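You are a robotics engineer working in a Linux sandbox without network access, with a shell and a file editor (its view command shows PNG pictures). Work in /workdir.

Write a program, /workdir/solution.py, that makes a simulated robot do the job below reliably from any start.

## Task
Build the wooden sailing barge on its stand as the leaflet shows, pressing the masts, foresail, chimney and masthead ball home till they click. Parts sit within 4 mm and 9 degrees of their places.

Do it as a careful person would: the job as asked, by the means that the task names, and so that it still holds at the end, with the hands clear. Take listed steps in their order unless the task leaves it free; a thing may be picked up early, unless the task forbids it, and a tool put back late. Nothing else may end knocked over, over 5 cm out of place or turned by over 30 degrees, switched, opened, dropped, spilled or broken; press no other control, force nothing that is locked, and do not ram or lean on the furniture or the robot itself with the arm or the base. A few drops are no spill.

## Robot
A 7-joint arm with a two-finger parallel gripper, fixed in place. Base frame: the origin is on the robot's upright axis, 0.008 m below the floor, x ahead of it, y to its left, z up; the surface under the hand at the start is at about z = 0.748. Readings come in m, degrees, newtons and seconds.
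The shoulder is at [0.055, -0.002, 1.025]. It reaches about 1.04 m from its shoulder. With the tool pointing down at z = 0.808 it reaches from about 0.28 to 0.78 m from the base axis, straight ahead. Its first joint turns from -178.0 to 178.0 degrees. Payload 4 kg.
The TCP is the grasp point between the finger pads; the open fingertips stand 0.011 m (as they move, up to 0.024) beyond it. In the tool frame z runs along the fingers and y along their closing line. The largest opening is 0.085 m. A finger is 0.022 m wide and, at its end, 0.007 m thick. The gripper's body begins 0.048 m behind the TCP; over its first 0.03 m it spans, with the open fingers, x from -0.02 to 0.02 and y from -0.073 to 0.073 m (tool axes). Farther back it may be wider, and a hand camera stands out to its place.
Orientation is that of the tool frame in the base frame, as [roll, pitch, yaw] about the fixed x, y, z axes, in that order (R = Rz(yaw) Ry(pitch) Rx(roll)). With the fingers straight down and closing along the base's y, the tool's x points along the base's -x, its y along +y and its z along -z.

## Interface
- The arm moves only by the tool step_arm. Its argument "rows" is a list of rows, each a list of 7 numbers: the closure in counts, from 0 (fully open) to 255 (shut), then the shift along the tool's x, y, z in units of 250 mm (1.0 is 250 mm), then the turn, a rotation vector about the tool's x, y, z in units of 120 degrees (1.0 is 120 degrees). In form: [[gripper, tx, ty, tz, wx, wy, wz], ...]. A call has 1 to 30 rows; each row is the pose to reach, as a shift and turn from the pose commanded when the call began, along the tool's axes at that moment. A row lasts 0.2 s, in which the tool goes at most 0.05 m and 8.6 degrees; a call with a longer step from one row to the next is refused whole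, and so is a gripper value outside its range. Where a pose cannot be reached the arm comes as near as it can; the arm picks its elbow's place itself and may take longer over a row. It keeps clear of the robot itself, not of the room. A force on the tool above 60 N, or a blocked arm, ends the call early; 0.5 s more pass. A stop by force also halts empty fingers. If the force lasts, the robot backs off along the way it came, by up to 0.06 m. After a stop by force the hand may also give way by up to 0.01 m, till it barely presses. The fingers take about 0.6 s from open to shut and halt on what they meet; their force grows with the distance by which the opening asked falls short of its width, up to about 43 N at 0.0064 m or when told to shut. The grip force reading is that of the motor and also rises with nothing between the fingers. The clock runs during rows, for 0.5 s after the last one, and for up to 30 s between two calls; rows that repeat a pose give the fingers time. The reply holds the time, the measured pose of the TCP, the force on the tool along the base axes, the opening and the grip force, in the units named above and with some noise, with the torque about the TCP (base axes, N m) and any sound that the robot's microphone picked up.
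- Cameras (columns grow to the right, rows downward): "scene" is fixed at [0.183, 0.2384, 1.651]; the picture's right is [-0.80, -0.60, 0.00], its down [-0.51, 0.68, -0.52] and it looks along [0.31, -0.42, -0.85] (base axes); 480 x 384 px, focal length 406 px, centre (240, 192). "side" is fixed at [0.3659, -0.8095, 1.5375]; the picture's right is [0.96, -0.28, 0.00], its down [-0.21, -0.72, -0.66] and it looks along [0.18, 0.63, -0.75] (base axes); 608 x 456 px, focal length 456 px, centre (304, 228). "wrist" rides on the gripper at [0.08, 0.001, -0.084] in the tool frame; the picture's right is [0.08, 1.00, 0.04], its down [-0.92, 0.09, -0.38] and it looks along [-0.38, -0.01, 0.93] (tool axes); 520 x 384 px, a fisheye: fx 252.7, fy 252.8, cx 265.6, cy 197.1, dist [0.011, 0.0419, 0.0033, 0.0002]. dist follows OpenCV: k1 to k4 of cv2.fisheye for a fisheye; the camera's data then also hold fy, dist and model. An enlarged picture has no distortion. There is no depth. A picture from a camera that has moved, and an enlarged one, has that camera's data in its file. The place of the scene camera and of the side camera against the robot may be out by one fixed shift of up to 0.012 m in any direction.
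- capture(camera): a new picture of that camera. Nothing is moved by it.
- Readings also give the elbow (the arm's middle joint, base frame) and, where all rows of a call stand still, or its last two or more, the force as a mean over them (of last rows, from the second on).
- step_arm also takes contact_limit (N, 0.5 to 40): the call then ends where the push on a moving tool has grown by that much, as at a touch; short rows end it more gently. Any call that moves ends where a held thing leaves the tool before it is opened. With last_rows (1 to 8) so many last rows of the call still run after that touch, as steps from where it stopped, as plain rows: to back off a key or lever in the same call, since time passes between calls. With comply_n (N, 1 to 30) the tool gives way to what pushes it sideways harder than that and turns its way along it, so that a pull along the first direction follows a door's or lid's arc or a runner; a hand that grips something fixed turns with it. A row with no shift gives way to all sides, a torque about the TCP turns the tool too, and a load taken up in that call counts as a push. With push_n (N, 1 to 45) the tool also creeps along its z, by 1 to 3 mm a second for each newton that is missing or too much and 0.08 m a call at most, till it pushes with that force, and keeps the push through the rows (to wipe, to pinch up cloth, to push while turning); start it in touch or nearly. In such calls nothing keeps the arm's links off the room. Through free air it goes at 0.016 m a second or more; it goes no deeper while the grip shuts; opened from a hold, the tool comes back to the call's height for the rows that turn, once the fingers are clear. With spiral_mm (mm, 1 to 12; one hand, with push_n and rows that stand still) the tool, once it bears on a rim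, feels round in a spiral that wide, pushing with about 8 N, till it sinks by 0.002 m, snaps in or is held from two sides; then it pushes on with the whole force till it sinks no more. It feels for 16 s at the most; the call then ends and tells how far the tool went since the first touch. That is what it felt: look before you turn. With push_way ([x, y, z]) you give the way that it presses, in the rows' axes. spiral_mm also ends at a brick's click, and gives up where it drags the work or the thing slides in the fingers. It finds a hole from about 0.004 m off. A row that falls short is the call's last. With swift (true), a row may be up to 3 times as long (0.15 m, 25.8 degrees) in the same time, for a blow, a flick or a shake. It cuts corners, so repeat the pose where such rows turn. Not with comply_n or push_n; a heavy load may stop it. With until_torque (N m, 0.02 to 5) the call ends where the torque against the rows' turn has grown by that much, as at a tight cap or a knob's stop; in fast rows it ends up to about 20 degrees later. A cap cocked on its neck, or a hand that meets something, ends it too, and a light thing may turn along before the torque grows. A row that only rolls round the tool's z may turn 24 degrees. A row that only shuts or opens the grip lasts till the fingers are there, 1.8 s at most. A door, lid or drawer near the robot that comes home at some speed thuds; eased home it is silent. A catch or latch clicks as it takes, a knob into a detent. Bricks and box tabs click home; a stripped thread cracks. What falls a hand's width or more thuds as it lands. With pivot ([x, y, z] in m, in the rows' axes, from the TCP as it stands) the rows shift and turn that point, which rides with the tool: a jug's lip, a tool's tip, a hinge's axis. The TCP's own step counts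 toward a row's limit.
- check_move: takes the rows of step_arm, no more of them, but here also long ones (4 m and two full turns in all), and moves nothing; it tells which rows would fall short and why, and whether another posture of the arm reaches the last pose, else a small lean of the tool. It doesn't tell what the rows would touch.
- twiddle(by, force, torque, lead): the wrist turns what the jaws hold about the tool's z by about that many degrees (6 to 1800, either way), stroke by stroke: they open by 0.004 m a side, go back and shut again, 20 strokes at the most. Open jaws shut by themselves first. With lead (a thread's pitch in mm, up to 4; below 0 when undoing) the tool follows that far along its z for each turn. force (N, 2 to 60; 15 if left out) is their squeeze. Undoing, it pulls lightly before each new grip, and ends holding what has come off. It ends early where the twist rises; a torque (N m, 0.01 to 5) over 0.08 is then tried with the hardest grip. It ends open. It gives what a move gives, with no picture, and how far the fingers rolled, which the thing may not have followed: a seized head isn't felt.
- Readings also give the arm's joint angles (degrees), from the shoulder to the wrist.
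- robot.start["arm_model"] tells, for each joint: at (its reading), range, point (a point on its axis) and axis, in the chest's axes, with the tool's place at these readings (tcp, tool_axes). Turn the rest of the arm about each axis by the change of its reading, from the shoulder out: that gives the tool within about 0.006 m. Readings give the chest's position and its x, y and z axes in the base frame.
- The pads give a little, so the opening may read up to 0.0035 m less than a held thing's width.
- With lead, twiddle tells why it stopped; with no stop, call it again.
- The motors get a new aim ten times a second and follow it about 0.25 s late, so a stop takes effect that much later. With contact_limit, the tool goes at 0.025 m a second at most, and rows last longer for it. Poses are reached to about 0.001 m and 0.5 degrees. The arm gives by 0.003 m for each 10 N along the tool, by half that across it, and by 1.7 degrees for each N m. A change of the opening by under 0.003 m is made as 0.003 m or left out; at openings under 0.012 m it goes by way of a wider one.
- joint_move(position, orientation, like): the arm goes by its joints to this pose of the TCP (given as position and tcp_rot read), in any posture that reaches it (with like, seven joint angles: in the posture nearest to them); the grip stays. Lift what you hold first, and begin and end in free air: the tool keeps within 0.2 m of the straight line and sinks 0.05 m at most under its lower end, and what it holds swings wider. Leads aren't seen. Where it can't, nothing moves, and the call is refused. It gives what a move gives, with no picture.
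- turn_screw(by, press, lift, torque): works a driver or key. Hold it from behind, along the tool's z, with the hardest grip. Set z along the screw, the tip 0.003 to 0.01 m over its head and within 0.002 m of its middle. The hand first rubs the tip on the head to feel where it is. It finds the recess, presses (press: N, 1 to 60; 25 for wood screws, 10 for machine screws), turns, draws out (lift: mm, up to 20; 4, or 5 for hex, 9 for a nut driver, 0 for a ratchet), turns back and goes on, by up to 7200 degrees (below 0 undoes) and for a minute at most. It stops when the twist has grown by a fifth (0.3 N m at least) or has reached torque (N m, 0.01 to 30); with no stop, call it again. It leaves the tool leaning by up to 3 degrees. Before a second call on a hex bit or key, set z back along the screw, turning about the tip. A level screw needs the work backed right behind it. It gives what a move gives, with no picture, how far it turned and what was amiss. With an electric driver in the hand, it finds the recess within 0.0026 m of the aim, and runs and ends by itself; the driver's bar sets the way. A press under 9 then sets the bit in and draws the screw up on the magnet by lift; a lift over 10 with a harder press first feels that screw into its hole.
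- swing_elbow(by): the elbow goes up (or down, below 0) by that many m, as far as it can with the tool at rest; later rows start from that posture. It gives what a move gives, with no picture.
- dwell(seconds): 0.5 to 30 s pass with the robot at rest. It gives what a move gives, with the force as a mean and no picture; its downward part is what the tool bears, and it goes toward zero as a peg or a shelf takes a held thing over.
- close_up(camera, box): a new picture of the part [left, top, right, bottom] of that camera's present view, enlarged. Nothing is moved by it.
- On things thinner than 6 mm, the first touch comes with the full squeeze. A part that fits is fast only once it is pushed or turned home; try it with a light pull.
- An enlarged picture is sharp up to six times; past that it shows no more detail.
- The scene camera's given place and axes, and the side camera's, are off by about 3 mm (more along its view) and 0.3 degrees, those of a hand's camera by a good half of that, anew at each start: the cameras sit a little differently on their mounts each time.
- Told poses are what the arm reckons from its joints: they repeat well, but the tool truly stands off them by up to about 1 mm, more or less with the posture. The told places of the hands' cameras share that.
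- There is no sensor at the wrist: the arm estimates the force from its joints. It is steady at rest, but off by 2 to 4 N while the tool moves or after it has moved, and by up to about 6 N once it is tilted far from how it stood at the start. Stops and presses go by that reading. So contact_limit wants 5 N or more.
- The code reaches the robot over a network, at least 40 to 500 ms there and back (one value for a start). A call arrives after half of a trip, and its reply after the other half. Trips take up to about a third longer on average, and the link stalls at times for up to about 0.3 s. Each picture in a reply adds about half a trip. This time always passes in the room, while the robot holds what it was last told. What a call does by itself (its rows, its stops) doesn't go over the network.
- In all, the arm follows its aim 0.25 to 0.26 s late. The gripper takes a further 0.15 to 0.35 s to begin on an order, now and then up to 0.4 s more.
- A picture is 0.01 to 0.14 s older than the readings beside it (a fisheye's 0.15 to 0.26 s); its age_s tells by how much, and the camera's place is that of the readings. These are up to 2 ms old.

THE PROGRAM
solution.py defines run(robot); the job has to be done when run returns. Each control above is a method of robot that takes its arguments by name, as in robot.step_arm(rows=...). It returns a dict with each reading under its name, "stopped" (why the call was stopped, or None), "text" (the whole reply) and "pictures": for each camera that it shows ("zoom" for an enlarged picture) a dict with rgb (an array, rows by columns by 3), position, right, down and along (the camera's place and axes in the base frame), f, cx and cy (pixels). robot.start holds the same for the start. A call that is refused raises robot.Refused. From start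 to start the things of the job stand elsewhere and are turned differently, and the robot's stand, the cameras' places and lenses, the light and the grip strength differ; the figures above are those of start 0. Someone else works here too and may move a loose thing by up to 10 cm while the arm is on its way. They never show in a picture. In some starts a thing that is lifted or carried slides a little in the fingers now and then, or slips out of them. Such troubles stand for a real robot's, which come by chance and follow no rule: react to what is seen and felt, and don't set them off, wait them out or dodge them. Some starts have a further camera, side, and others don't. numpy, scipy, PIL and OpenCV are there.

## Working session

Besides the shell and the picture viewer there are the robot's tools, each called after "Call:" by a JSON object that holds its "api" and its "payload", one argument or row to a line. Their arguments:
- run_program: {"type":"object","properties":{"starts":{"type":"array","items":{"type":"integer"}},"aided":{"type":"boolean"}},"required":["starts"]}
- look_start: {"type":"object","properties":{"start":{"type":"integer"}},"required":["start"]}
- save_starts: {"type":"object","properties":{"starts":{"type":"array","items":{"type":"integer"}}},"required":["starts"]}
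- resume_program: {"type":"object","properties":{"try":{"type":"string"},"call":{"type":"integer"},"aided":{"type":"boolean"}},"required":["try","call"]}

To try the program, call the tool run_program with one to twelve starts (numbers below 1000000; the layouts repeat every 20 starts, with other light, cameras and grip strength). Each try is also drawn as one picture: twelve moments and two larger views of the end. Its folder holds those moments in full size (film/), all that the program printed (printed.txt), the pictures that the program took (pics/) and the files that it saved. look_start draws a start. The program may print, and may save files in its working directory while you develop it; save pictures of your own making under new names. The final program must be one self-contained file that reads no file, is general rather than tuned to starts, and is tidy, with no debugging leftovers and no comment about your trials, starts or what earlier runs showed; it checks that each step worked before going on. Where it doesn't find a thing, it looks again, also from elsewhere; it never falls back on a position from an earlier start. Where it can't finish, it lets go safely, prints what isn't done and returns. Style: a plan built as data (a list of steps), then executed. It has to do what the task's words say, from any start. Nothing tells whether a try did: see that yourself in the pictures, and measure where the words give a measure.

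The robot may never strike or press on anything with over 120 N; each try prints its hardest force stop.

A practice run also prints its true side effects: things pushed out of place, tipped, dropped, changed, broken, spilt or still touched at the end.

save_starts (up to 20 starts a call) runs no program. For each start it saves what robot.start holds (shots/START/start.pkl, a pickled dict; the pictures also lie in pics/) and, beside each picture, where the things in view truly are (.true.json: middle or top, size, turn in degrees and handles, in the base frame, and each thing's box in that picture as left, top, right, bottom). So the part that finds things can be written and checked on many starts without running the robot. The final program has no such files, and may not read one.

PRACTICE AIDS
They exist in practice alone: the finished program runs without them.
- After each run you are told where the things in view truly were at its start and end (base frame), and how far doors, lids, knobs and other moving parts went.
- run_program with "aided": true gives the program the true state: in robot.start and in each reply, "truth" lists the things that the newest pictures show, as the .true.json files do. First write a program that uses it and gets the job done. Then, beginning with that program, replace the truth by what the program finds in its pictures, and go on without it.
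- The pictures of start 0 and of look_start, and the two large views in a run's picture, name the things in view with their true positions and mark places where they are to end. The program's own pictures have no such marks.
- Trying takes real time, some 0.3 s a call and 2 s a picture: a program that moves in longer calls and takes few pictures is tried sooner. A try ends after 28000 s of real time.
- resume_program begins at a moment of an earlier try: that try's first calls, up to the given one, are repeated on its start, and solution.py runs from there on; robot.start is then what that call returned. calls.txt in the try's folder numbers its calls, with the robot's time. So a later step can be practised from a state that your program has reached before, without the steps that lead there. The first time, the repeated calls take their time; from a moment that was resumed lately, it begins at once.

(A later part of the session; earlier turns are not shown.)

```bash
cd /workdir && cat src/c_vision.py src/d_arm.py
```

```text
# ---------------------------------------------------------------- pictures and edge fitting

Match = namedtuple("Match", "index normal offset strength rising miss")


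def camera_pose(picture):
    axes = np.array([picture["right"], picture["down"], picture["along"]], float).T
    return pose(np.array(picture["position"]) * 1000, Rotation.from_matrix(axes).as_matrix())


class View:
    """An undistorted picture, with the camera's pose and the tool's pose when it was taken."""

    def __init__(self, picture, tool, mount=np.eye(4)):
        self.told, self.tool = camera_pose(picture), tool
        self.remount(mount)
        self.f = picture["f"]
        self.centre = np.array([picture["cx"], picture["cy"]]) - 0.5
        self.rgb = np.asarray(picture["rgb"])
        self.size = np.array(self.rgb.shape[1::-1])
        self.smooth = cv2.GaussianBlur(self.rgb.astype(np.float32), (0, 0), 1.0)
        self.covered = np.zeros(self.rgb.shape[:2], np.uint8)

    def remount(self, mount):
        """Corrects the camera's told pose by a small motion in the tool's frame."""
        self.camera = self.tool @ mount @ inverse(self.tool) @ self.told
        self.eye = self.camera[:3, 3]

    def project(self, points):
        local = (points - self.eye) @ self.camera[:3, :3]
        return local[..., :2] / np.maximum(local[..., 2:], 5.0) * self.f + self.centre

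    def rays(self, pixels):
        flat = (np.asarray(pixels, float) - self.centre) / self.f
        return unit(np.concatenate([flat, np.ones_like(flat[..., :1])], -1) @ self.camera[:3, :3].T)

    def on_level(self, pixels, z):
        rays = self.rays(pixels)
        return self.eye + rays * (z - self.eye[2]) / np.minimum(rays[..., 2:], -0.02)

    def zoom_at(self, point):
        """Pixels per millimetre at a point."""
        return self.f / max((point - self.eye) @ self.camera[:3, 2], 5.0)

    def shows(self, pixels, border=4):
        inside = ((pixels > border) & (pixels < self.size - 1 - border)).all(-1)
        return inside & (self.pick(self.covered, pixels) == 0)

    def pick(self, image, pixels):
        at = np.clip(np.rint(pixels).astype(int), 0, self.size - 1)
        return image[at[..., 1], at[..., 0]]

    def paint(self, mask, solids, grow=0):
        for corners in solids:
            outline = cv2.convexHull(np.rint(self.project(corners)).astype(np.int32))
            cv2.fillConvexPoly(mask, outline, 1)
            if grow:
                cv2.polylines(mask, [outline], True, 1, 2 * int(grow) + 1)
        return mask


def in_sight(points, view, blockers):
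    """Which points lie in the picture, and behind none of the blockers (pairs of shape and pose)."""
    keep = view.shows(view.project(points))
    sight = unit(points - view.eye)
    for other, at in blockers:
        offset = apply(at, other.middle) - view.eye
        test = keep & (offset @ offset - (sight @ offset) ** 2 < other.radius ** 2)
        if test.any():
            keep[test] = ~other.hides(apply(inverse(at), points[test]), apply(inverse(at), view.eye))
    return keep


def match_edges(shape, T, view, reach, most=400, blockers=()):
    """Looks across each visible model edge, up to reach mm, for the likeliest edge in the picture."""
    index = shape.visible_dots(apply(inverse(T), view.eye), most)
    points = apply(T, shape.dots[index])
    keep = in_sight(points, view, blockers)
    index, points = index[keep], points[keep]
    if len(index) < 5:
        return None
    pixels = view.project(points)
    along = unit(view.project(points + 0.1 * shape.tangents[index] @ T[:3, :3].T) - pixels)
    normal = along[:, ::-1] * (1, -1)
    span = int(np.clip(reach * view.zoom_at(points.mean(0)), 3, 40))
    steps = np.arange(-span - 2, span + 3)
    grid = (pixels[:, None, None] + steps[:, None] * normal[:, None, None]
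            + np.array([-2, 0, 2])[:, None, None] * along[:, None, None]).astype(np.float32)
    strips = cv2.remap(view.smooth, grid.reshape(len(index), -1, 2), None, cv2.INTER_LINEAR,
                       borderMode=cv2.BORDER_REPLICATE).reshape(len(index), 3, -1, 3)
    profile = strips.mean(1)
    change = (profile[:, 2:] - profile[:, :-2]) / 2
    across = np.linalg.norm(change, axis=2)
    aslant = np.linalg.norm(strips[:, 2, 2:-2] - strips[:, 0, 2:-2], axis=2) / 4
    middle = across[:, 1:-1]
    peak = (middle >= across[:, :-2]) & (middle >= across[:, 2:]) & (aslant < 0.45 * middle + 0.3)
    merit = np.where(peak, middle / (middle + 6.0), 0) * np.exp(-0.8 * (steps[2:-2] / span) ** 2)
    rows, best = np.arange(len(index)), merit.argmax(1)
    before, top, after = (across[rows, best + k] for k in range(3))
    miss = best - span + np.clip((before - after) / (2 * (before - 2 * top + after) - 1e-6), -0.5, 0.5)
    strength = np.where(peak[rows, best] & view.shows(pixels + miss[:, None] * normal), top, 0)
    return Match(index, normal, (pixels * normal).sum(1) + miss, strength,
                 np.sign(change[rows, best].sum(1)), miss)


def edge_errors(shape, T, view, match):
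    """The matched dots, their distances from their picture edges, and how those grow as the dots move."""
    points = apply(T, shape.dots[match.index])
    local = (points - view.eye) @ view.camera[:3, :3]
    flat = local[:, :2] / local[:, 2:]
    error = ((flat * view.f + view.centre) * match.normal).sum(1) - match.offset
    slope = np.c_[match.normal, -(flat * match.normal).sum(1)] * view.f / local[:, 2:]
    return points, error, slope @ view.camera[:3, :3].T


def edge_weights(match, error, tolerance):
    return match.strength ** 2 / (match.strength ** 2 + 6.0) / (1 + (error / tolerance) ** 2) ** 2


def trust(shift, tilt, axes=np.eye(3)):
    """How firmly a pose is known beforehand: spreads in mm and degrees along and about the given axes."""
    weight = np.zeros((6, 6))
    weight[:3, :3] = axes / np.square(np.broadcast_to(shift, 3)) @ axes.T
    weight[3:, 3:] = axes / np.square(np.radians(np.broadcast_to(tilt, 3))) @ axes.T
    return weight


def fit_pose(shape, T, views, prior, reaches=(3.0, 1.5, 0.8), anchor=None, pivot=None, most=300, blockers=()):
    """Moves a shape till its edges lie on those of the pictures; the prior ties it to the anchor pose."""
    anchor = T if anchor is None else anchor
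    pivot = shape.middle if pivot is None else pivot
    for reach in reaches:
        matches = [(view, match_edges(shape, T, view, reach, most, blockers)) for view in views]
        for narrowing in (1.0, 0.6, 0.35):
            centre = apply(T, pivot)
            away = np.r_[centre - apply(anchor, pivot), cv2.Rodrigues(T[:3, :3] @ anchor[:3, :3].T)[0].ravel()]
            matrix, pull = prior.copy(), prior @ away
            for view, match in matches:
                if match is not None:
                    points, error, slope = edge_errors(shape, T, view, match)
                    tolerance = max(1.2, reach * narrowing * view.zoom_at(centre))
                    weight = edge_weights(match, error, tolerance) * min(1, 60 / len(error)) / tolerance
                    rows = np.c_[slope, np.cross(points - centre, slope)]
                    matrix += rows.T * weight @ rows
                    pull += rows.T @ (weight * error)
            step = -np.linalg.solve(matrix, pull)
            T = shifted(turned_about(T, centre, cv2.Rodrigues(step[3:])[0]), step[:3])
    return T


def edge_support(shape, T, views, blockers=()):
    """The share of a shape's visible edges that the pictures bear out."""
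    found = []
    for view in views:
        match = match_edges(shape, T, view, 0.6, 300, blockers)
        if match is not None:
            tolerance = max(1.3, 0.45 * view.zoom_at(apply(T, shape.middle)))
            found.append(match.strength ** 2 / (match.strength ** 2 + 3.0) * np.exp(-(match.miss / tolerance) ** 4))
    return float(np.concatenate(found).mean()) if found else 0.0


class EdgeChart:
    """For each of twelve directions, how near every pixel is to a picture edge that runs that way."""

    def __init__(self, view, spread):
        self.view = view
        across, down = (cv2.Sobel(view.smooth, cv2.CV_32F, *order) for order in ((1, 0), (0, 1)))
        edges = cv2.Canny(np.int16(across), np.int16(down), 18, 40, L2gradient=True) > 0
        heading = np.arctan2(2 * (across * down).sum(2), (across ** 2 - down ** 2).sum(2)) / (2 * np.pi) * 12
        self.nearness = np.array([
            np.exp(-(cv2.distanceTransform(np.uint8(~(edges & (abs((heading - k + 6) % 12 - 6) < 1.3))),
                                           cv2.DIST_L2, 3).clip(0, 5 * spread) / spread) ** 2) for k in range(12)])
        self.nearness[:, view.covered > 0] = 0.3
        self.nearness = np.uint8(self.nearness * 255)

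    def scores(self, shape, T, shifts, most):
        """How near a shape's edges come to the picture's, for each of some shifts."""
        view = self.view
        index = shape.visible_dots(apply(inverse(T), view.eye), most)
        points = apply(T, shape.dots[index])
        pixels = view.project(points)
        along = view.project(points + 0.1 * shape.tangents[index] @ T[:3, :3].T) - pixels
        heading = np.rint(np.arctan2(along[:, 0], -along[:, 1]) / np.pi * 12).astype(int) % 12
        middle = points.mean(0)
        cells, offsets = (np.rint(p).astype(int) @ (1, view.size[0])
                          for p in (pixels, view.project(middle + shifts) - view.project(middle)))
        return self.nearness.take((cells + heading * view.size.prod())[:, None] + offsets, mode="clip").mean(0) / 255


def best_shift(charts, shape, T, shifts, most=90):
    """The score and pose of the shift that brings a shape's edges nearest to those of some pictures."""
    scores = np.mean([chart.scores(shape, T, shifts, most) for chart in charts], 0)
    return scores.max(), shifted(T, shifts[scores.argmax()])


# ---------------------------------------------------------------- the arm and the hand

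UPPER_ARM, FOREARM, WRIST_TO_TCP = 420.8, 314.3, 309.5
FULL_OPENING = 85.2
SLACK, COCKING_COST = 8.0, 4.0
DOWNWARD = turn(X, 180)


class Trouble(Exception):
    """A step did not work out as intended."""


class Cramped(Trouble):
    """No grasp has room."""


class Lost(Trouble):
    """A step cannot be done however often it is tried."""


def ramp(value, start, end):
    """Nothing up to start, rising to one at end, and infinite beyond."""
    share = (value - start) / (end - start)
    return np.where(share > 1, np.inf, np.maximum(share, 0) ** 2)


def fingertip(opening):
    """How far the fingertips stand beyond the TCP."""
    return np.sqrt(57.5 ** 2 - (opening / 2 - 5.7) ** 2) - 32.8


def finger_boxes(opening):
    half, tip = opening / 2, fingertip(opening)
    boxes = np.array([(-11, 11, half, half + 7.5, tip - 38, tip), (-8, 8, half, half + 14, tip - 45, tip - 4),
                      (-20, 20, min(half + 2, 8), half + 32, -60, tip - 38)]).reshape(-1, 3, 2)
    return np.concatenate([boxes, np.sort(boxes * [[1], [-1], [1]])])


def box_corners(boxes):
    return np.stack([boxes[:, range(3), ends] for ends in itertools.product((0, 1), repeat=3)], 1)


class Arm:
    """Moves the tool, and knows which poses suit the arm and how much room the hand takes."""

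    def __init__(self, robot):
        self.robot = robot
        self.clicked, self.cocked = False, False
        self.note(robot.start)
        self.aim, self.rests = self.tool, 1
        self.closure = 0.0
        self.shoulder = (np.array(robot.start["chest position"]) + robot.start["arm_model"]["point"][0] * (X + Y)) * 1000
        x, y, z = apply(inverse(self.tool), np.array(robot.start["pictures"]["wrist"]["position"]) * 1000)
        self.body = np.array([(-22, 22, -75, 75, -95, -46), (-41, 41, -48, 48, -145, -62), (-52, 52, -52, 52, -350, -138),
                              (35, 96, -50, 50, -176, -128), (-63, -35, -18, 18, -125, -75),
                              (35, x + 26, y - 21, y + 21, -128, z + 13)]).reshape(-1, 3, 2)

    def note(self, reply):
        self.tool = pose(np.array(reply["position"]) * 1000,
                         Rotation.from_euler("xyz", reply["tcp_rot"], degrees=True).as_matrix())
        self.opening, self.force = reply["opening"] * 1000, np.array(reply["force"])
        self.joints, self.elbow = np.array(reply["joint angles"]), np.array(reply["elbow"]) * 1000
        heard = str(reply.get("heard"))
        self.clicked = "snap" in heard or "click" in heard or (self.clicked and "pop" not in heard)

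    def boxes(self, opening):
        return np.concatenate([finger_boxes(opening), self.body])

    def joints_for(self, tools, cocked):
        """The joint angles for one or more tool poses, with the elbow up and the wrist drooping or cocked back."""
        def twist(a, b, axis):
            return np.arctan2((np.cross(a, b) * axis).sum(-1), (a * b).sum(-1))

        ahead = tools[..., :3, 2]
        x, y, z = np.moveaxis(tools[..., :3, 3] - WRIST_TO_TCP * ahead - self.shoulder, -1, 0)
        bearing, out = np.arctan2(y, x), np.hypot(x, y)
        bend = np.arccos(np.clip((out ** 2 + z ** 2 - UPPER_ARM ** 2 - FOREARM ** 2) / (2 * UPPER_ARM * FOREARM), -1, 1))
        stoop = np.arctan2(out, z) - np.arctan2(FOREARM * np.sin(bend), UPPER_ARM + FOREARM * np.cos(bend))
        outward = np.stack([np.cos(bearing), np.sin(bearing), 0 * x], -1)
        forearm = np.sin(stoop + bend)[..., None] * outward + np.cos(stoop + bend)[..., None] * Z
        hinge = unit(np.cross(forearm, ahead)) * (-1 if cocked else 1)
        return np.degrees(np.stack([bearing, stoop, 0 * x, bend, twist(np.cross(Z, outward), hinge, -forearm),
                                    twist(forearm, ahead, hinge), twist(hinge, -tools[..., :3, 1], -ahead)], -1))

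    def strain(self, tools, slack=0.0, cocked=False):
        """Zero for easy poses, growing towards the arm's limits, and infinite beyond; slack widens the limits."""
        _, stoop, _, bend, *wrist = np.moveaxis(self.joints_for(tools, cocked), -1, 0)
        swivel, flex, roll = np.abs(wrist)
        ranges = [(bend, 50, 20), (bend, 118, 133 + 3 * cocked), (stoop + bend, 170, 190 + 8 * cocked), (swivel, 90, 135),
                  (flex, 32, 14), (flex, 96, 110), (roll, 115, 155)]
        return 1.5 * sum(ramp(value, easy, limit + slack * np.sign(limit - easy)) for value, easy, limit in ranges)

    def polar(self, tool):
        """Bearing, radius and height of a pose, the tool's lean and its spin, all as seen from the shoulder."""
        x, y, _ = tool[:3, 3] - self.shoulder
        bearing = np.degrees(np.arctan2(y, x))
        rotation = turn(Z, -bearing) @ tool[:3, :3]
        lean = turn_onto(-Z, rotation[:, 2])
        front = lean.T @ rotation[:, 0]
        spin = np.degrees(np.arctan2(front[1], front[0]))
        spin += 360 * np.round((self.joints_for(tool, self.cocked)[6] - spin) / 360)
        return np.r_[bearing, np.hypot(x, y), tool[2, 3], turn_vector(lean)[:2], spin]

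    def from_polar(self, values):
        bearing, radius, height, roll, pitch, spin = np.atleast_2d(values).T
        swing = Rotation.from_rotvec(bearing[:, None] * Z, degrees=True)
        lean = Rotation.from_rotvec(np.c_[roll, pitch, 0 * roll], degrees=True)
        return pose(swing.apply(np.c_[radius, 0 * radius, height]) + self.shoulder * (X + Y),
                    (swing * lean * Rotation.from_rotvec(spin[:, None] * Z, degrees=True)).as_matrix() @ DOWNWARD)

    def follow(self, poses, **options):
        """Takes the tool through the poses, one a row, and lets it settle; tells whether it got to the last."""
        poses = list(poses) + [poses[-1]] * 2
        for rows in np.array_split(poses, (len(poses) - 1) // 30 + 1):
            steps = inverse(self.aim) @ rows
            reply = self.robot.step_arm(rows=[np.r_[self.closure, T[:3, 3] / 250, turn_vector(T[:3, :3]) / 120].tolist()
                                              for T in steps], **options)
            self.note(reply)
            self.aim = self.aim @ steps[-1]
            shift, swing = apart(self.aim, self.tool)
            if reply["stopped"] or shift > 6 or swing > 3 or "push_n" in options:
                self.aim, self.rests = self.tool, 0
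                return False
            self.rests += 1
            self.aim = between(self.aim, self.tool, max(1 / self.rests, 0.25 if shift < 1.3 else 1))
        return True

    def move(self, goal, stride=25.0, **options):
        shift, swing = apart(self.aim, goal)
        count = int(max(shift / stride, swing / 7.5)) + 1
        return self.follow([between(self.aim, goal, (k + 1) / count) for k in range(count)], **options)

    def touch_down(self, goal, near):
        """Goes gently towards a pose, a little more firmly after each touch; tells whether it came that near."""
        for limit in (6, 9, 12):
            self.move(goal, 3.0, contact_limit=limit)
            if apart(self.tool, goal)[0] < near:
                return True
        return False

    def press(self, forces, floor, foot=None, **options):
        """Pushes straight down with one force after another, till it clicks, sinks to a floor or tips; eases off.

        Under load the arm bends aside, which jams a peg: so the tool is steered back, and rocked about the peg's foot.
        """
        way, origin, unloaded, steered = (-self.aim[2, :3]).tolist(), self.tool[:3, 3], self.force, np.zeros(3)
        sways = [np.eye(4)] * 2
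        if foot is not None:
            roll = min(2.0, 180 / (self.tool - foot)[2, 3])
            sways += [foot @ turned_about(inverse(foot), 8 * Z, turn(X, roll * np.sin(phase)) @ turn(Z, 4 * np.sin(2 * phase)))
                      for phase in np.linspace(0, 2 * np.pi, 21)]
        for count, force in enumerate(forces):
            if self.clicked or self.tool[2, 3] < floor or np.linalg.norm(steered) > 11:
                break
            back = (origin - self.tool[:3, 3]).clip(-3, 3) * (X + Y)
            self.follow(np.array(sways if count else sways[:2]) @ shifted(self.aim, back), push_n=force, push_way=way, **options)
            origin, steered = origin if count else self.tool[:3, 3], steered + back
        self.follow([shifted(self.aim, -share * steered) for share in (0.3, 0.5, 0.6, 0.6, 0.6, 0.6)], push_n=4, push_way=way)
        aside = (self.force - unloaded) * (X + Y)
        if np.linalg.norm(aside) > 4:
            self.follow([shifted(self.aim, 0.5 * aside)], push_n=4, push_way=way)

    def raise_elbow(self):
        if abs(self.joints[2]) > 30:
            self.note(self.robot.swing_elbow(by=0.3))
            self.aim, self.rests = self.tool, 1

    def jump(self, goal, cocked=False):
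        """Goes by the joints, ending with the elbow up."""
        self.note(self.robot.joint_move(position=(goal[:3, 3] / 1000).tolist(), like=self.joints_for(goal, cocked).tolist(),
                                        orientation=Rotation.from_matrix(goal[:3, :3]).as_euler("xyz", degrees=True).tolist()))
        self.aim, self.rests, self.cocked = self.tool, 1, cocked

    def set_fingers(self, opening):
        closure = float(np.clip((FULL_OPENING - opening) / FULL_OPENING * 255, 0, 255))
        if closure != self.closure:
            self.closure = closure
            self.follow([self.aim])
```

```bash
cd /workdir && cat src/e_bench.py src/f_spot.py
```

```text
# ---------------------------------------------------------------- what stands on the table

class Thing:
    def __init__(self, name, shape, T, score=0.0):
        self.name, self.shape, self.pose, self.score = name, shape, T, score
        self.seated = False

    def middle(self):
        return apply(self.pose, self.shape.middle)

    def cloud(self):
        return apply(self.pose, self.shape.cloud)


def gap(frame, boxes, points, limit=15.0):
    """The least distance from boxes, given in a frame, to a cloud of points; negative where they cut in."""
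    local = apply(inverse(frame), points)
    local = local[((local > boxes[..., 0].min(0) - limit) & (local < boxes[..., 1].max(0) + limit)).all(1)]
    beyond = np.maximum(boxes[:, None, :, 0] - local, local - boxes[:, None, :, 1])
    worst = beyond.max(2)
    near = worst < limit
    return (np.linalg.norm(np.maximum(beyond[near], 0), axis=1) + np.minimum(worst[near], 0)).min(initial=limit)


class Bench:
    """The hull with its board, and the parts whose places are known."""

    def __init__(self, T, scale):
        self.scale = scale
        self.hull = Thing("hull", Shape(hull_pieces(), scale), T)
        self.board = Thing("board", Shape(board_pieces(), scale, 3.0), T)
        self.shapes = {name: Shape(design.pieces, scale) for name, design in KIT.items()}
        self.parts = []
        self.holders = {name: T @ pose(np.multiply((x, y, WATER), scale)) for name, (x, y, _) in HOLDERS.items()}
        self.last_loss = self.at((0, -130, WATER))
        self.table, self.water = self.at((0, 0, TABLE))[2], self.at((0, 0, WATER))[2]
        self.leaflet = self.at([(x, 140 + 0.3 * h, TABLE + h) for x in range(-230, 265, 12) for h in range(0, 305, 12)])

    def at(self, points):
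        return apply(self.board.pose, np.multiply(points, self.scale))

    def local(self, points):
        return apply(inverse(self.board.pose), points) / self.scale

    def off_board(self, points):
        """How far points lie outside the board's outline; negative inside."""
        x, y, _ = np.moveaxis(self.local(points), -1, 0)
        return np.max([BOARD[0] - x, x - BOARD[1], BOARD[2] - y, y - BOARD[3]], 0)

    def height(self, points):
        """How high points are above the board or the table under them."""
        return points[..., 2] - np.where(self.off_board(points) < 0, self.water, self.table)

    def things(self, *without):
        return [thing for thing in [self.hull, self.board] + self.parts if thing not in without]

    def blockers(self, *without):
        return [(thing.shape, thing.pose) for thing in self.things(*without)]

    def obstacles(self, *without):
        fixtures = [self.leaflet, apply(self.board.pose, self.board.shape.dots)]
        return np.concatenate(fixtures + [thing.cloud() for thing in self.things(self.board, *without)])

    def room(self, frame, boxes, points):
        return min(gap(frame, boxes, points), self.height(apply(frame, box_corners(boxes))).min())

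    def expect_masts(self):
        """Till they have been seen, the masts are taken to stand in the board's holders."""
        self.parts += [Thing(name, self.shapes[name], T) for name, T in self.holders.items()]

    def loose(self, name):
        return [part for part in self.parts if part.name == name and not part.seated]

    def missing(self):
        return list((Counter(step.part for step in PLAN) - Counter(part.name for part in self.parts)).elements())

    def forget(self, part):
        self.parts.remove(part)
        self.last_loss = np.r_[part.middle()[:2], self.water]

    def boat(self):
        return [self.hull] + [part for part in self.parts if part.seated]

    def host(self, step):
        return next((thing for thing in self.boat() if thing.name == step.host), None)

    def seat(self, step):
        """Where a step's part belongs: on its host, or where that host is going to be."""
        host = self.host(step)
        base = host.pose if host else self.seat(next(earlier for earlier in PLAN if earlier.part == step.host))
        return base @ pose(np.multiply(step.place, self.scale))


def is_water(rgb):
    hue, saturation, _ = np.moveaxis(cv2.cvtColor(np.float32(rgb) / 255, cv2.COLOR_RGB2HSV), -1, 0)
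    return (hue > 150) & (hue < 220) & (saturation > 0.15)


def find_board(view, level):
    """The rough pose of the hull, from the printed water round it, and how well that water shows."""
    cell, count = 6.0, 75
    xs, ys = np.arange(-200, 1500, cell), np.arange(-1100, 1100, cell)
    ground = np.stack([*np.meshgrid(xs, ys), np.full((len(ys), len(xs)), level)], -1)
    pixels = view.project(ground)
    seen = np.float32(view.shows(pixels) * np.where(view.pick(is_water(view.smooth), pixels), 1, -0.5))
    patch = np.stack(np.meshgrid(*[np.arange(-count, count + 1) * cell] * 2), -1)
    best = (0.0, None)
    for yaw in range(0, 360, 2):
        x, y = np.moveaxis(patch @ turn(Z, yaw)[:2, :2], -1, 0)
        outside = np.max([BOARD[0] - x, x - BOARD[1], BOARD[2] - y, y - BOARD[3]], 0) + 10
        pattern = np.float32(np.select([(abs(x) < 150) & (abs(y) < 50), outside < 0, outside < 40], [-1, 1, -1]))
        _, score, _, (column, row) = cv2.minMaxLoc(cv2.matchTemplate(seen, pattern / abs(pattern).sum(), cv2.TM_CCORR))
        if score > best[0]:
            best = score, pose(ground[row + count, column + count] - WATER * Z, turn(Z, yaw))
    return best


def level_shifts(reach, stride):
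    steps = np.arange(-reach, reach + 0.1, stride)
    return np.array(list(itertools.product(steps, steps, [0])))


def place_level(shape, T, view, rises=(0,), blockers=()):
    """Tries a large, level thing near a rough pose; returns how well its edges fit the picture, and where."""
    chart, shifts = EdgeChart(view, 3.0 * view.zoom_at(T[:3, 3])), level_shifts(45, 3)
    trials = [best_shift([chart], shape, pose(T[:3, 3] + rise * Z, turn(Z, yaw) @ T[:3, :3]), shifts, 250)
              for yaw in range(-6, 7) for rise in rises]
    prior = trust((50, 50, 0.03 + np.ptp(rises)), (0.03, 0.03, 10))
    fits = [fit_pose(shape, T, [view], prior, (6, 3, 1.5), most=800, blockers=blockers)
            for _, T in sorted(trials, key=lambda trial: -trial[0])[:4]]
    return max(((edge_support(shape, T, [view], blockers), T) for T in fits), key=lambda fit: fit[0])


def measure_hull(views, T, scale, mount):
    """Fits the hull's pose, the kit's size and the hand camera's true seat to pictures from several sides."""
    camera = apply(inverse(views[0].tool), views[0].told[:3, 3])
    spread = np.r_[[50] * 3, np.radians([0.03, 0.03, 10]), 0.04, [2.0] * 3, np.radians([0.2] * 3), [0.4] * 3 * len(views)]
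    slips = np.zeros((len(views), 3))
    for reaches in ((8, 4, 2, 1), (3, 1.5, 0.8)):
        shape = Shape(hull_pieces(), scale)
        alone = [fit_pose(shape, T, [view], trust(10, 0.5), reaches, most=1500) for view in views]
        matches = [match_edges(shape, fit, view, 0.6, 2000) if edge_support(shape, fit, [view]) > 0.45 else None
                   for fit, view in zip(alone, views)]
        size = scale
        for _ in range(3):
            known = np.r_[[0] * 6, scale - 1, apply(mount, camera) - camera, np.radians(turn_vector(mount[:3, :3])), slips.ravel()]
            matrix, pull = np.diag(spread ** -2.0), known / spread ** 2
            for k, (view, match) in enumerate(zip(views, matches)):
                if match is not None:
                    points, error, slope = edge_errors(shape, pose(T[:3, 3] + slips[k], T[:3, :3] * scale / size), view, match)
                    weight = edge_weights(match, match.miss, 1.5) * min(0.3, 100 / len(error))
                    lever, axes = points - T[:3, 3], view.tool[:3, :3]
                    rows = np.c_[slope, np.cross(lever, slope), (lever * slope).sum(1), -slope @ axes,
                                 -np.cross(points - view.eye, slope) @ axes, np.kron(np.eye(len(views))[k], slope)]
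                    matrix += rows.T * weight @ rows
                    pull += rows.T @ (weight * error)
            step = -np.linalg.solve(matrix, pull)
            T = pose(T[:3, 3] + step[:3], cv2.Rodrigues(step[3:6])[0] @ T[:3, :3])
            scale *= 1 + step[6]
            mount = shifted(turned_about(mount, apply(mount, camera), cv2.Rodrigues(step[10:13])[0]), step[7:10])
            slips += step[13:].reshape(-1, 3)
            for view in views:
                view.remount(mount)
    return T, scale, mount


# ---------------------------------------------------------------- telling the parts in pictures

# Ranges of hue, saturation and brightness.
COLOURS = {
    "red": ((-25, 19), (0.5, 1), (0.1, 1)),
    "orange": ((-12, 30), (0.45, 1), (0.1, 1)),
    "rust": ((-20, 25), (0.35, 1), (0.1, 1)),
    "wood": ((11, 50), (0.3, 1), (0.12, 1)),
    "ochre": ((19, 58), (0.4, 1), (0.12, 1)),
    "green": ((75, 168), (0.17, 1), (0.08, 1)),
    "blue": ((205, 255), (0.35, 1), (0.08, 1)),
    "white": ((-60, 300), (0, 0.28), (0.35, 1)),
    "black": ((-60, 300), (0, 0.4), (0, 0.38)),
}
SURE, LIKELY = 0.65, 0.42

Blob = namedtuple("Blob", "mask middle radius")


def likeness(rgb, colour):
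    """How well pixels pass for one of the kit's colours, from 0 to 1."""
    if colour == "striped":
        return np.maximum(likeness(rgb, "orange"), likeness(rgb, "white"))
    hsv = cv2.cvtColor(np.float32(rgb).reshape(1, -1, 3) / 255, cv2.COLOR_RGB2HSV).reshape(np.shape(rgb))
    hsv[..., 0] = (hsv[..., 0] + 60) % 360 - 60
    low, high = np.transpose(COLOURS[colour])
    return np.clip(1 + np.minimum(hsv - low, high - hsv) / (10, 0.12, 0.1), 0, 1).prod(-1)


def colour_support(shape, T, views, blockers=()):
    """The share of a shape's visible skin that has the right colour in the pictures."""
    found = [np.zeros(1)]
    for view in views:
        eye = apply(inverse(T), view.eye)
        index = np.flatnonzero((unit(eye - shape.skin) * shape.normals).sum(1) > 0.4)
        index = index[::len(index) // 150 + 1]
        index = index[~shape.hides(shape.skin[index], eye) & in_sight(apply(T, shape.skin[index]), view, blockers)]
        rgb = view.pick(view.smooth, view.project(apply(T, shape.skin[index])))
        found += [likeness(rgb[shape.colours[index] == colour], colour) for colour in set(shape.colours[index])]
    return float(np.concatenate(found).mean())


def agreement(shape, T, views, blockers=()):
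    return edge_support(shape, T, views, blockers) * min(1.0, 0.3 + colour_support(shape, T, views, blockers))


def alike(name, T):
    """All the poses in which a part looks the same as in this one; for a round part, the first has its y level."""
    if KIT[name].turns == ROUND and abs(T[2, 2]) < 0.9:
        T = T @ pose(rotation=turn(Z, np.degrees(np.arctan2(T[2, 1], T[2, 0]))))
    return np.array([T @ pose(rotation=turn(Z, 360 * k / KIT[name].turns)) for k in range(KIT[name].turns)])


@functools.lru_cache(maxsize=None)
def rest_turns(name):
    """The rotations in which a part can lie on a level top, the steadiest first."""
    shape = Shape(KIT[name].pieces)
    if not shape.walls:
        return [np.eye(3)]
    grid = shape.middle + np.stack(np.meshgrid(*[np.linspace(-0.5, 0.5, 30)] * 3), -1).reshape(-1, 3) * np.ptp(shape.corners, 0)
    corners = shape.corners - grid[shape.contains(grid)].mean(0)
    stands, rests = [], []
    for face in np.unique(ConvexHull(corners).equations.round(4), axis=0):
        rotation = turn_onto(-face[:3], Z)
        lying = corners @ rotation.T
        foot = cv2.convexHull(np.float32(lying[lying[:, 2] < lying[:, 2].min() + 0.2, :2]))
        stands.append((cv2.pointPolygonTest(foot, (0, 0), True), rotation))
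    for margin, rotation in sorted(stands, key=lambda stand: -stand[0]):
        ups = alike(name, pose(rotation=rotation))[:, 2, :3]
        if margin > -0.4 and all(angle(ups, rest[2]).min() > 20 for rest in rests):
            rests.append(rotation)
    return rests[:3] if KIT[name].turns == ROUND else rests


def yaw_span(name, rest):
    """Over how many degrees a lying part has to be turned before it looks the same again."""
    return 360 / KIT[name].turns if abs(rest[2, 2]) > 0.99 else 360


def find_blobs(bench, view, known, within=None):
    """Masks round the clear edges that belong neither to the board nor to a known thing."""
    zoom = view.zoom_at(view.on_level(view.size / 2, bench.water))
    ground = view.on_level(np.indices(view.size).T, bench.water)
    hue = cv2.cvtColor(view.smooth, cv2.COLOR_RGB2HSV)[..., 0]
    afloat = bench.off_board(ground) < -RIM
    sample = hue[afloat & is_water(view.smooth)]
    water = afloat & (abs(hue - (np.median(sample) if len(sample) else 0)) < 17)
    disc = cv2.getStructuringElement(cv2.MORPH_ELLIPSE, (2 * int(1.5 * zoom) + 1,) * 2)
    explained = cv2.erode(np.uint8(water), disc) | view.covered | np.uint8(bench.local(ground)[..., 1] > 135)
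    for inset, z in ((0, TABLE), (0, WATER), (RIM, WATER)):
        rim = oblong(*np.add(BOARD, (inset, -inset, inset, -inset)))
        rim = np.linspace(rim, np.roll(rim, -1, 0), 30, axis=1).reshape(-1, 2)
        cv2.polylines(explained, [np.int32(view.project(bench.at(at_height(rim, z))))], True, 1, int(4.5 * zoom))
    for thing in known:
        view.paint(explained, [apply(thing.pose, solid) for solid in thing.shape.solids[thing is bench.board:]], 2.5 * zoom)
    edges = (cv2.Canny(np.uint8(view.smooth), 25, 55, L2gradient=True) > 0) & (explained == 0)
    if within is not None:
        edges &= within
    count, labels = cv2.connectedComponents(cv2.dilate(np.uint8(edges), disc, iterations=2))
    pixels, owners = np.argwhere(edges)[:, ::-1], labels[edges]
    blobs = []
    for label in np.flatnonzero(np.bincount(owners, minlength=count) > 25 * zoom):
        outline = cv2.convexHull(np.int32(pixels[owners == label]))
        middle, radius = cv2.minEnclosingCircle(outline)
        if min(cv2.minAreaRect(outline)[1]) > 5.5 * zoom:
            mask = cv2.dilate(cv2.fillConvexPoly(np.zeros_like(explained), outline, 1), disc) > 0
            blobs.append(Blob(mask, view.on_level(middle, bench.water + 8), radius / zoom))
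    return blobs


def guesses(bench, chart, blob, name):
    """Rough poses in which a part may lie with its middle in a blob, the likeliest first."""
    view, shape = chart.view, bench.shapes[name]
    zoom = view.zoom_at(blob.middle)
    stride = max(2, int(1.7 * zoom))
    mask = blob.mask[::stride, ::stride]
    tones, counts = np.unique(shape.colours, return_counts=True)
    tinted = mask * likeness(view.smooth[::stride, ::stride], tones[counts.argmax()].replace("striped", "orange"))
    if blob.radius < 0.5 * shape.radius or tinted.sum() * (stride / zoom) ** 2 < 4 * shape.radius:
        return []
    width = int(min(shape.radius, 20) * 1.4 * zoom / stride)
    count, groups = cv2.connectedComponents(np.uint8(mask & (cv2.blur(tinted, (width, width)) > 0.1)))
    found = []
    for group, rest in itertools.product(range(1, count), rest_turns(name)):
        pixels = np.argwhere(groups == group)[:, ::-1] * stride
        spot = view.on_level(pixels.mean(0), bench.water)
        places = view.on_level(pixels, spot[2] - bench.height(spot) - ((shape.corners - shape.middle) @ rest[2]).min())
        middle = places.mean(0)
        turns = [turn(Z, yaw) @ rest for yaw in np.arange(0, yaw_span(name, rest), np.clip(330 / shape.radius, 5, 15))]
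        trials = [best_shift([chart], shape, pose(middle - R @ shape.middle, R), places - middle) for R in turns]
        trials.sort(key=lambda trial: -trial[0])
        found += trials[:1] + [trial for trial in trials if apart(trial[1], trials[0][1])[1] > 40][:1]
    found = [(score * min(1.0, 0.4 + colour_support(shape, T, [view])), T) for score, T in found]
    return [T for score, T in sorted(found, key=lambda trial: -trial[0]) if score > 0.35][:5]


def showing(views, shape, T):
    """The pictures that show most of a shape."""
    return [view for view in views if view.shows(view.project(apply(T, shape.cloud))).mean() > 0.65]


def fit_lying(bench, name, T, views, blockers):
    """Fits a loose part so that it rests on the board or the table, level unless leaning fits better."""
    shape = bench.shapes[name]
    views = showing(views, shape, T)[:3]
    if not views:
        return Thing(name, shape, T)

    def settled(T, tilt):
        for reaches in ((3.0, 2.0), (1.5, 0.8)):
            sight = apply(T, shape.middle) - views[0].eye
            T = shifted(T, -sight / sight[2] * bench.height(apply(T, shape.cloud)).min())
            T = fit_pose(shape, T, views, trust((10, 10, 0.1 + tilt / 15), (tilt, tilt, 15)), reaches, blockers=blockers)
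        afloat = abs(bench.height(apply(T, shape.cloud)).min())
        return Thing(name, shape, T, agreement(shape, T, views, blockers) - 0.02 * afloat)

    ups = np.concatenate([alike(name, pose(rotation=rest))[:, 2, :3] for rest in rest_turns(name)]) @ T[:3, :3].T
    level = settled(turned_about(T, apply(T, shape.middle), turn_onto(ups[ups[:, 2].argmax()], Z)), 0.2)
    leaning = settled(fit_pose(shape, T, views, trust(8, 12), (4.0, 3.0), blockers=blockers), 10)
    on_edge = abs(bench.off_board(leaning.cloud())).min() < 2
    leaning.score -= 0.02 if on_edge else 0.06
    return max(level, leaning, key=lambda part: part.score)


def overlap(a, b):
    """The larger share of either thing that lies in the other's place, seen from above."""
    if np.linalg.norm(a.middle() - b.middle()) > a.shape.radius + b.shape.radius:
        return 0.0
    clouds = [a.cloud()[:, :2], b.cloud()[:, :2]]
    return max((cKDTree(one).query(other)[0] < 2).mean() for one, other in (clouds, clouds[::-1]))


def explain(bench, chart, blob, names, known, views, depth=3):
    """Every likely reading of a blob as a part, and of what is left of it beside the best reading."""
    blockers = [(thing.shape, thing.pose) for thing in known]
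    parts = [fit_lying(bench, name, T, views, blockers) for name in names for T in guesses(bench, chart, blob, name)]
    parts = sorted((part for part in parts if part.score > LIKELY), key=lambda part: -part.score)
    if parts and depth and blob.radius > 15:
        known = known + parts[:1]
        for rest in find_blobs(bench, chart.view, known, blob.mask):
            parts += explain(bench, chart, rest, names, known, views, depth - 1)
    return parts


def choose_readings(parts, names):
    """The best readings that do not contradict each other, each name at most as often as it is listed."""
    found, wanted = [], list(names)
    for part in sorted(parts, key=lambda part: -part.score):
        if part.name in wanted and all(overlap(part, other) < 0.5 for other in found):
            wanted.remove(part.name)
            found.append(part)
    return found
```

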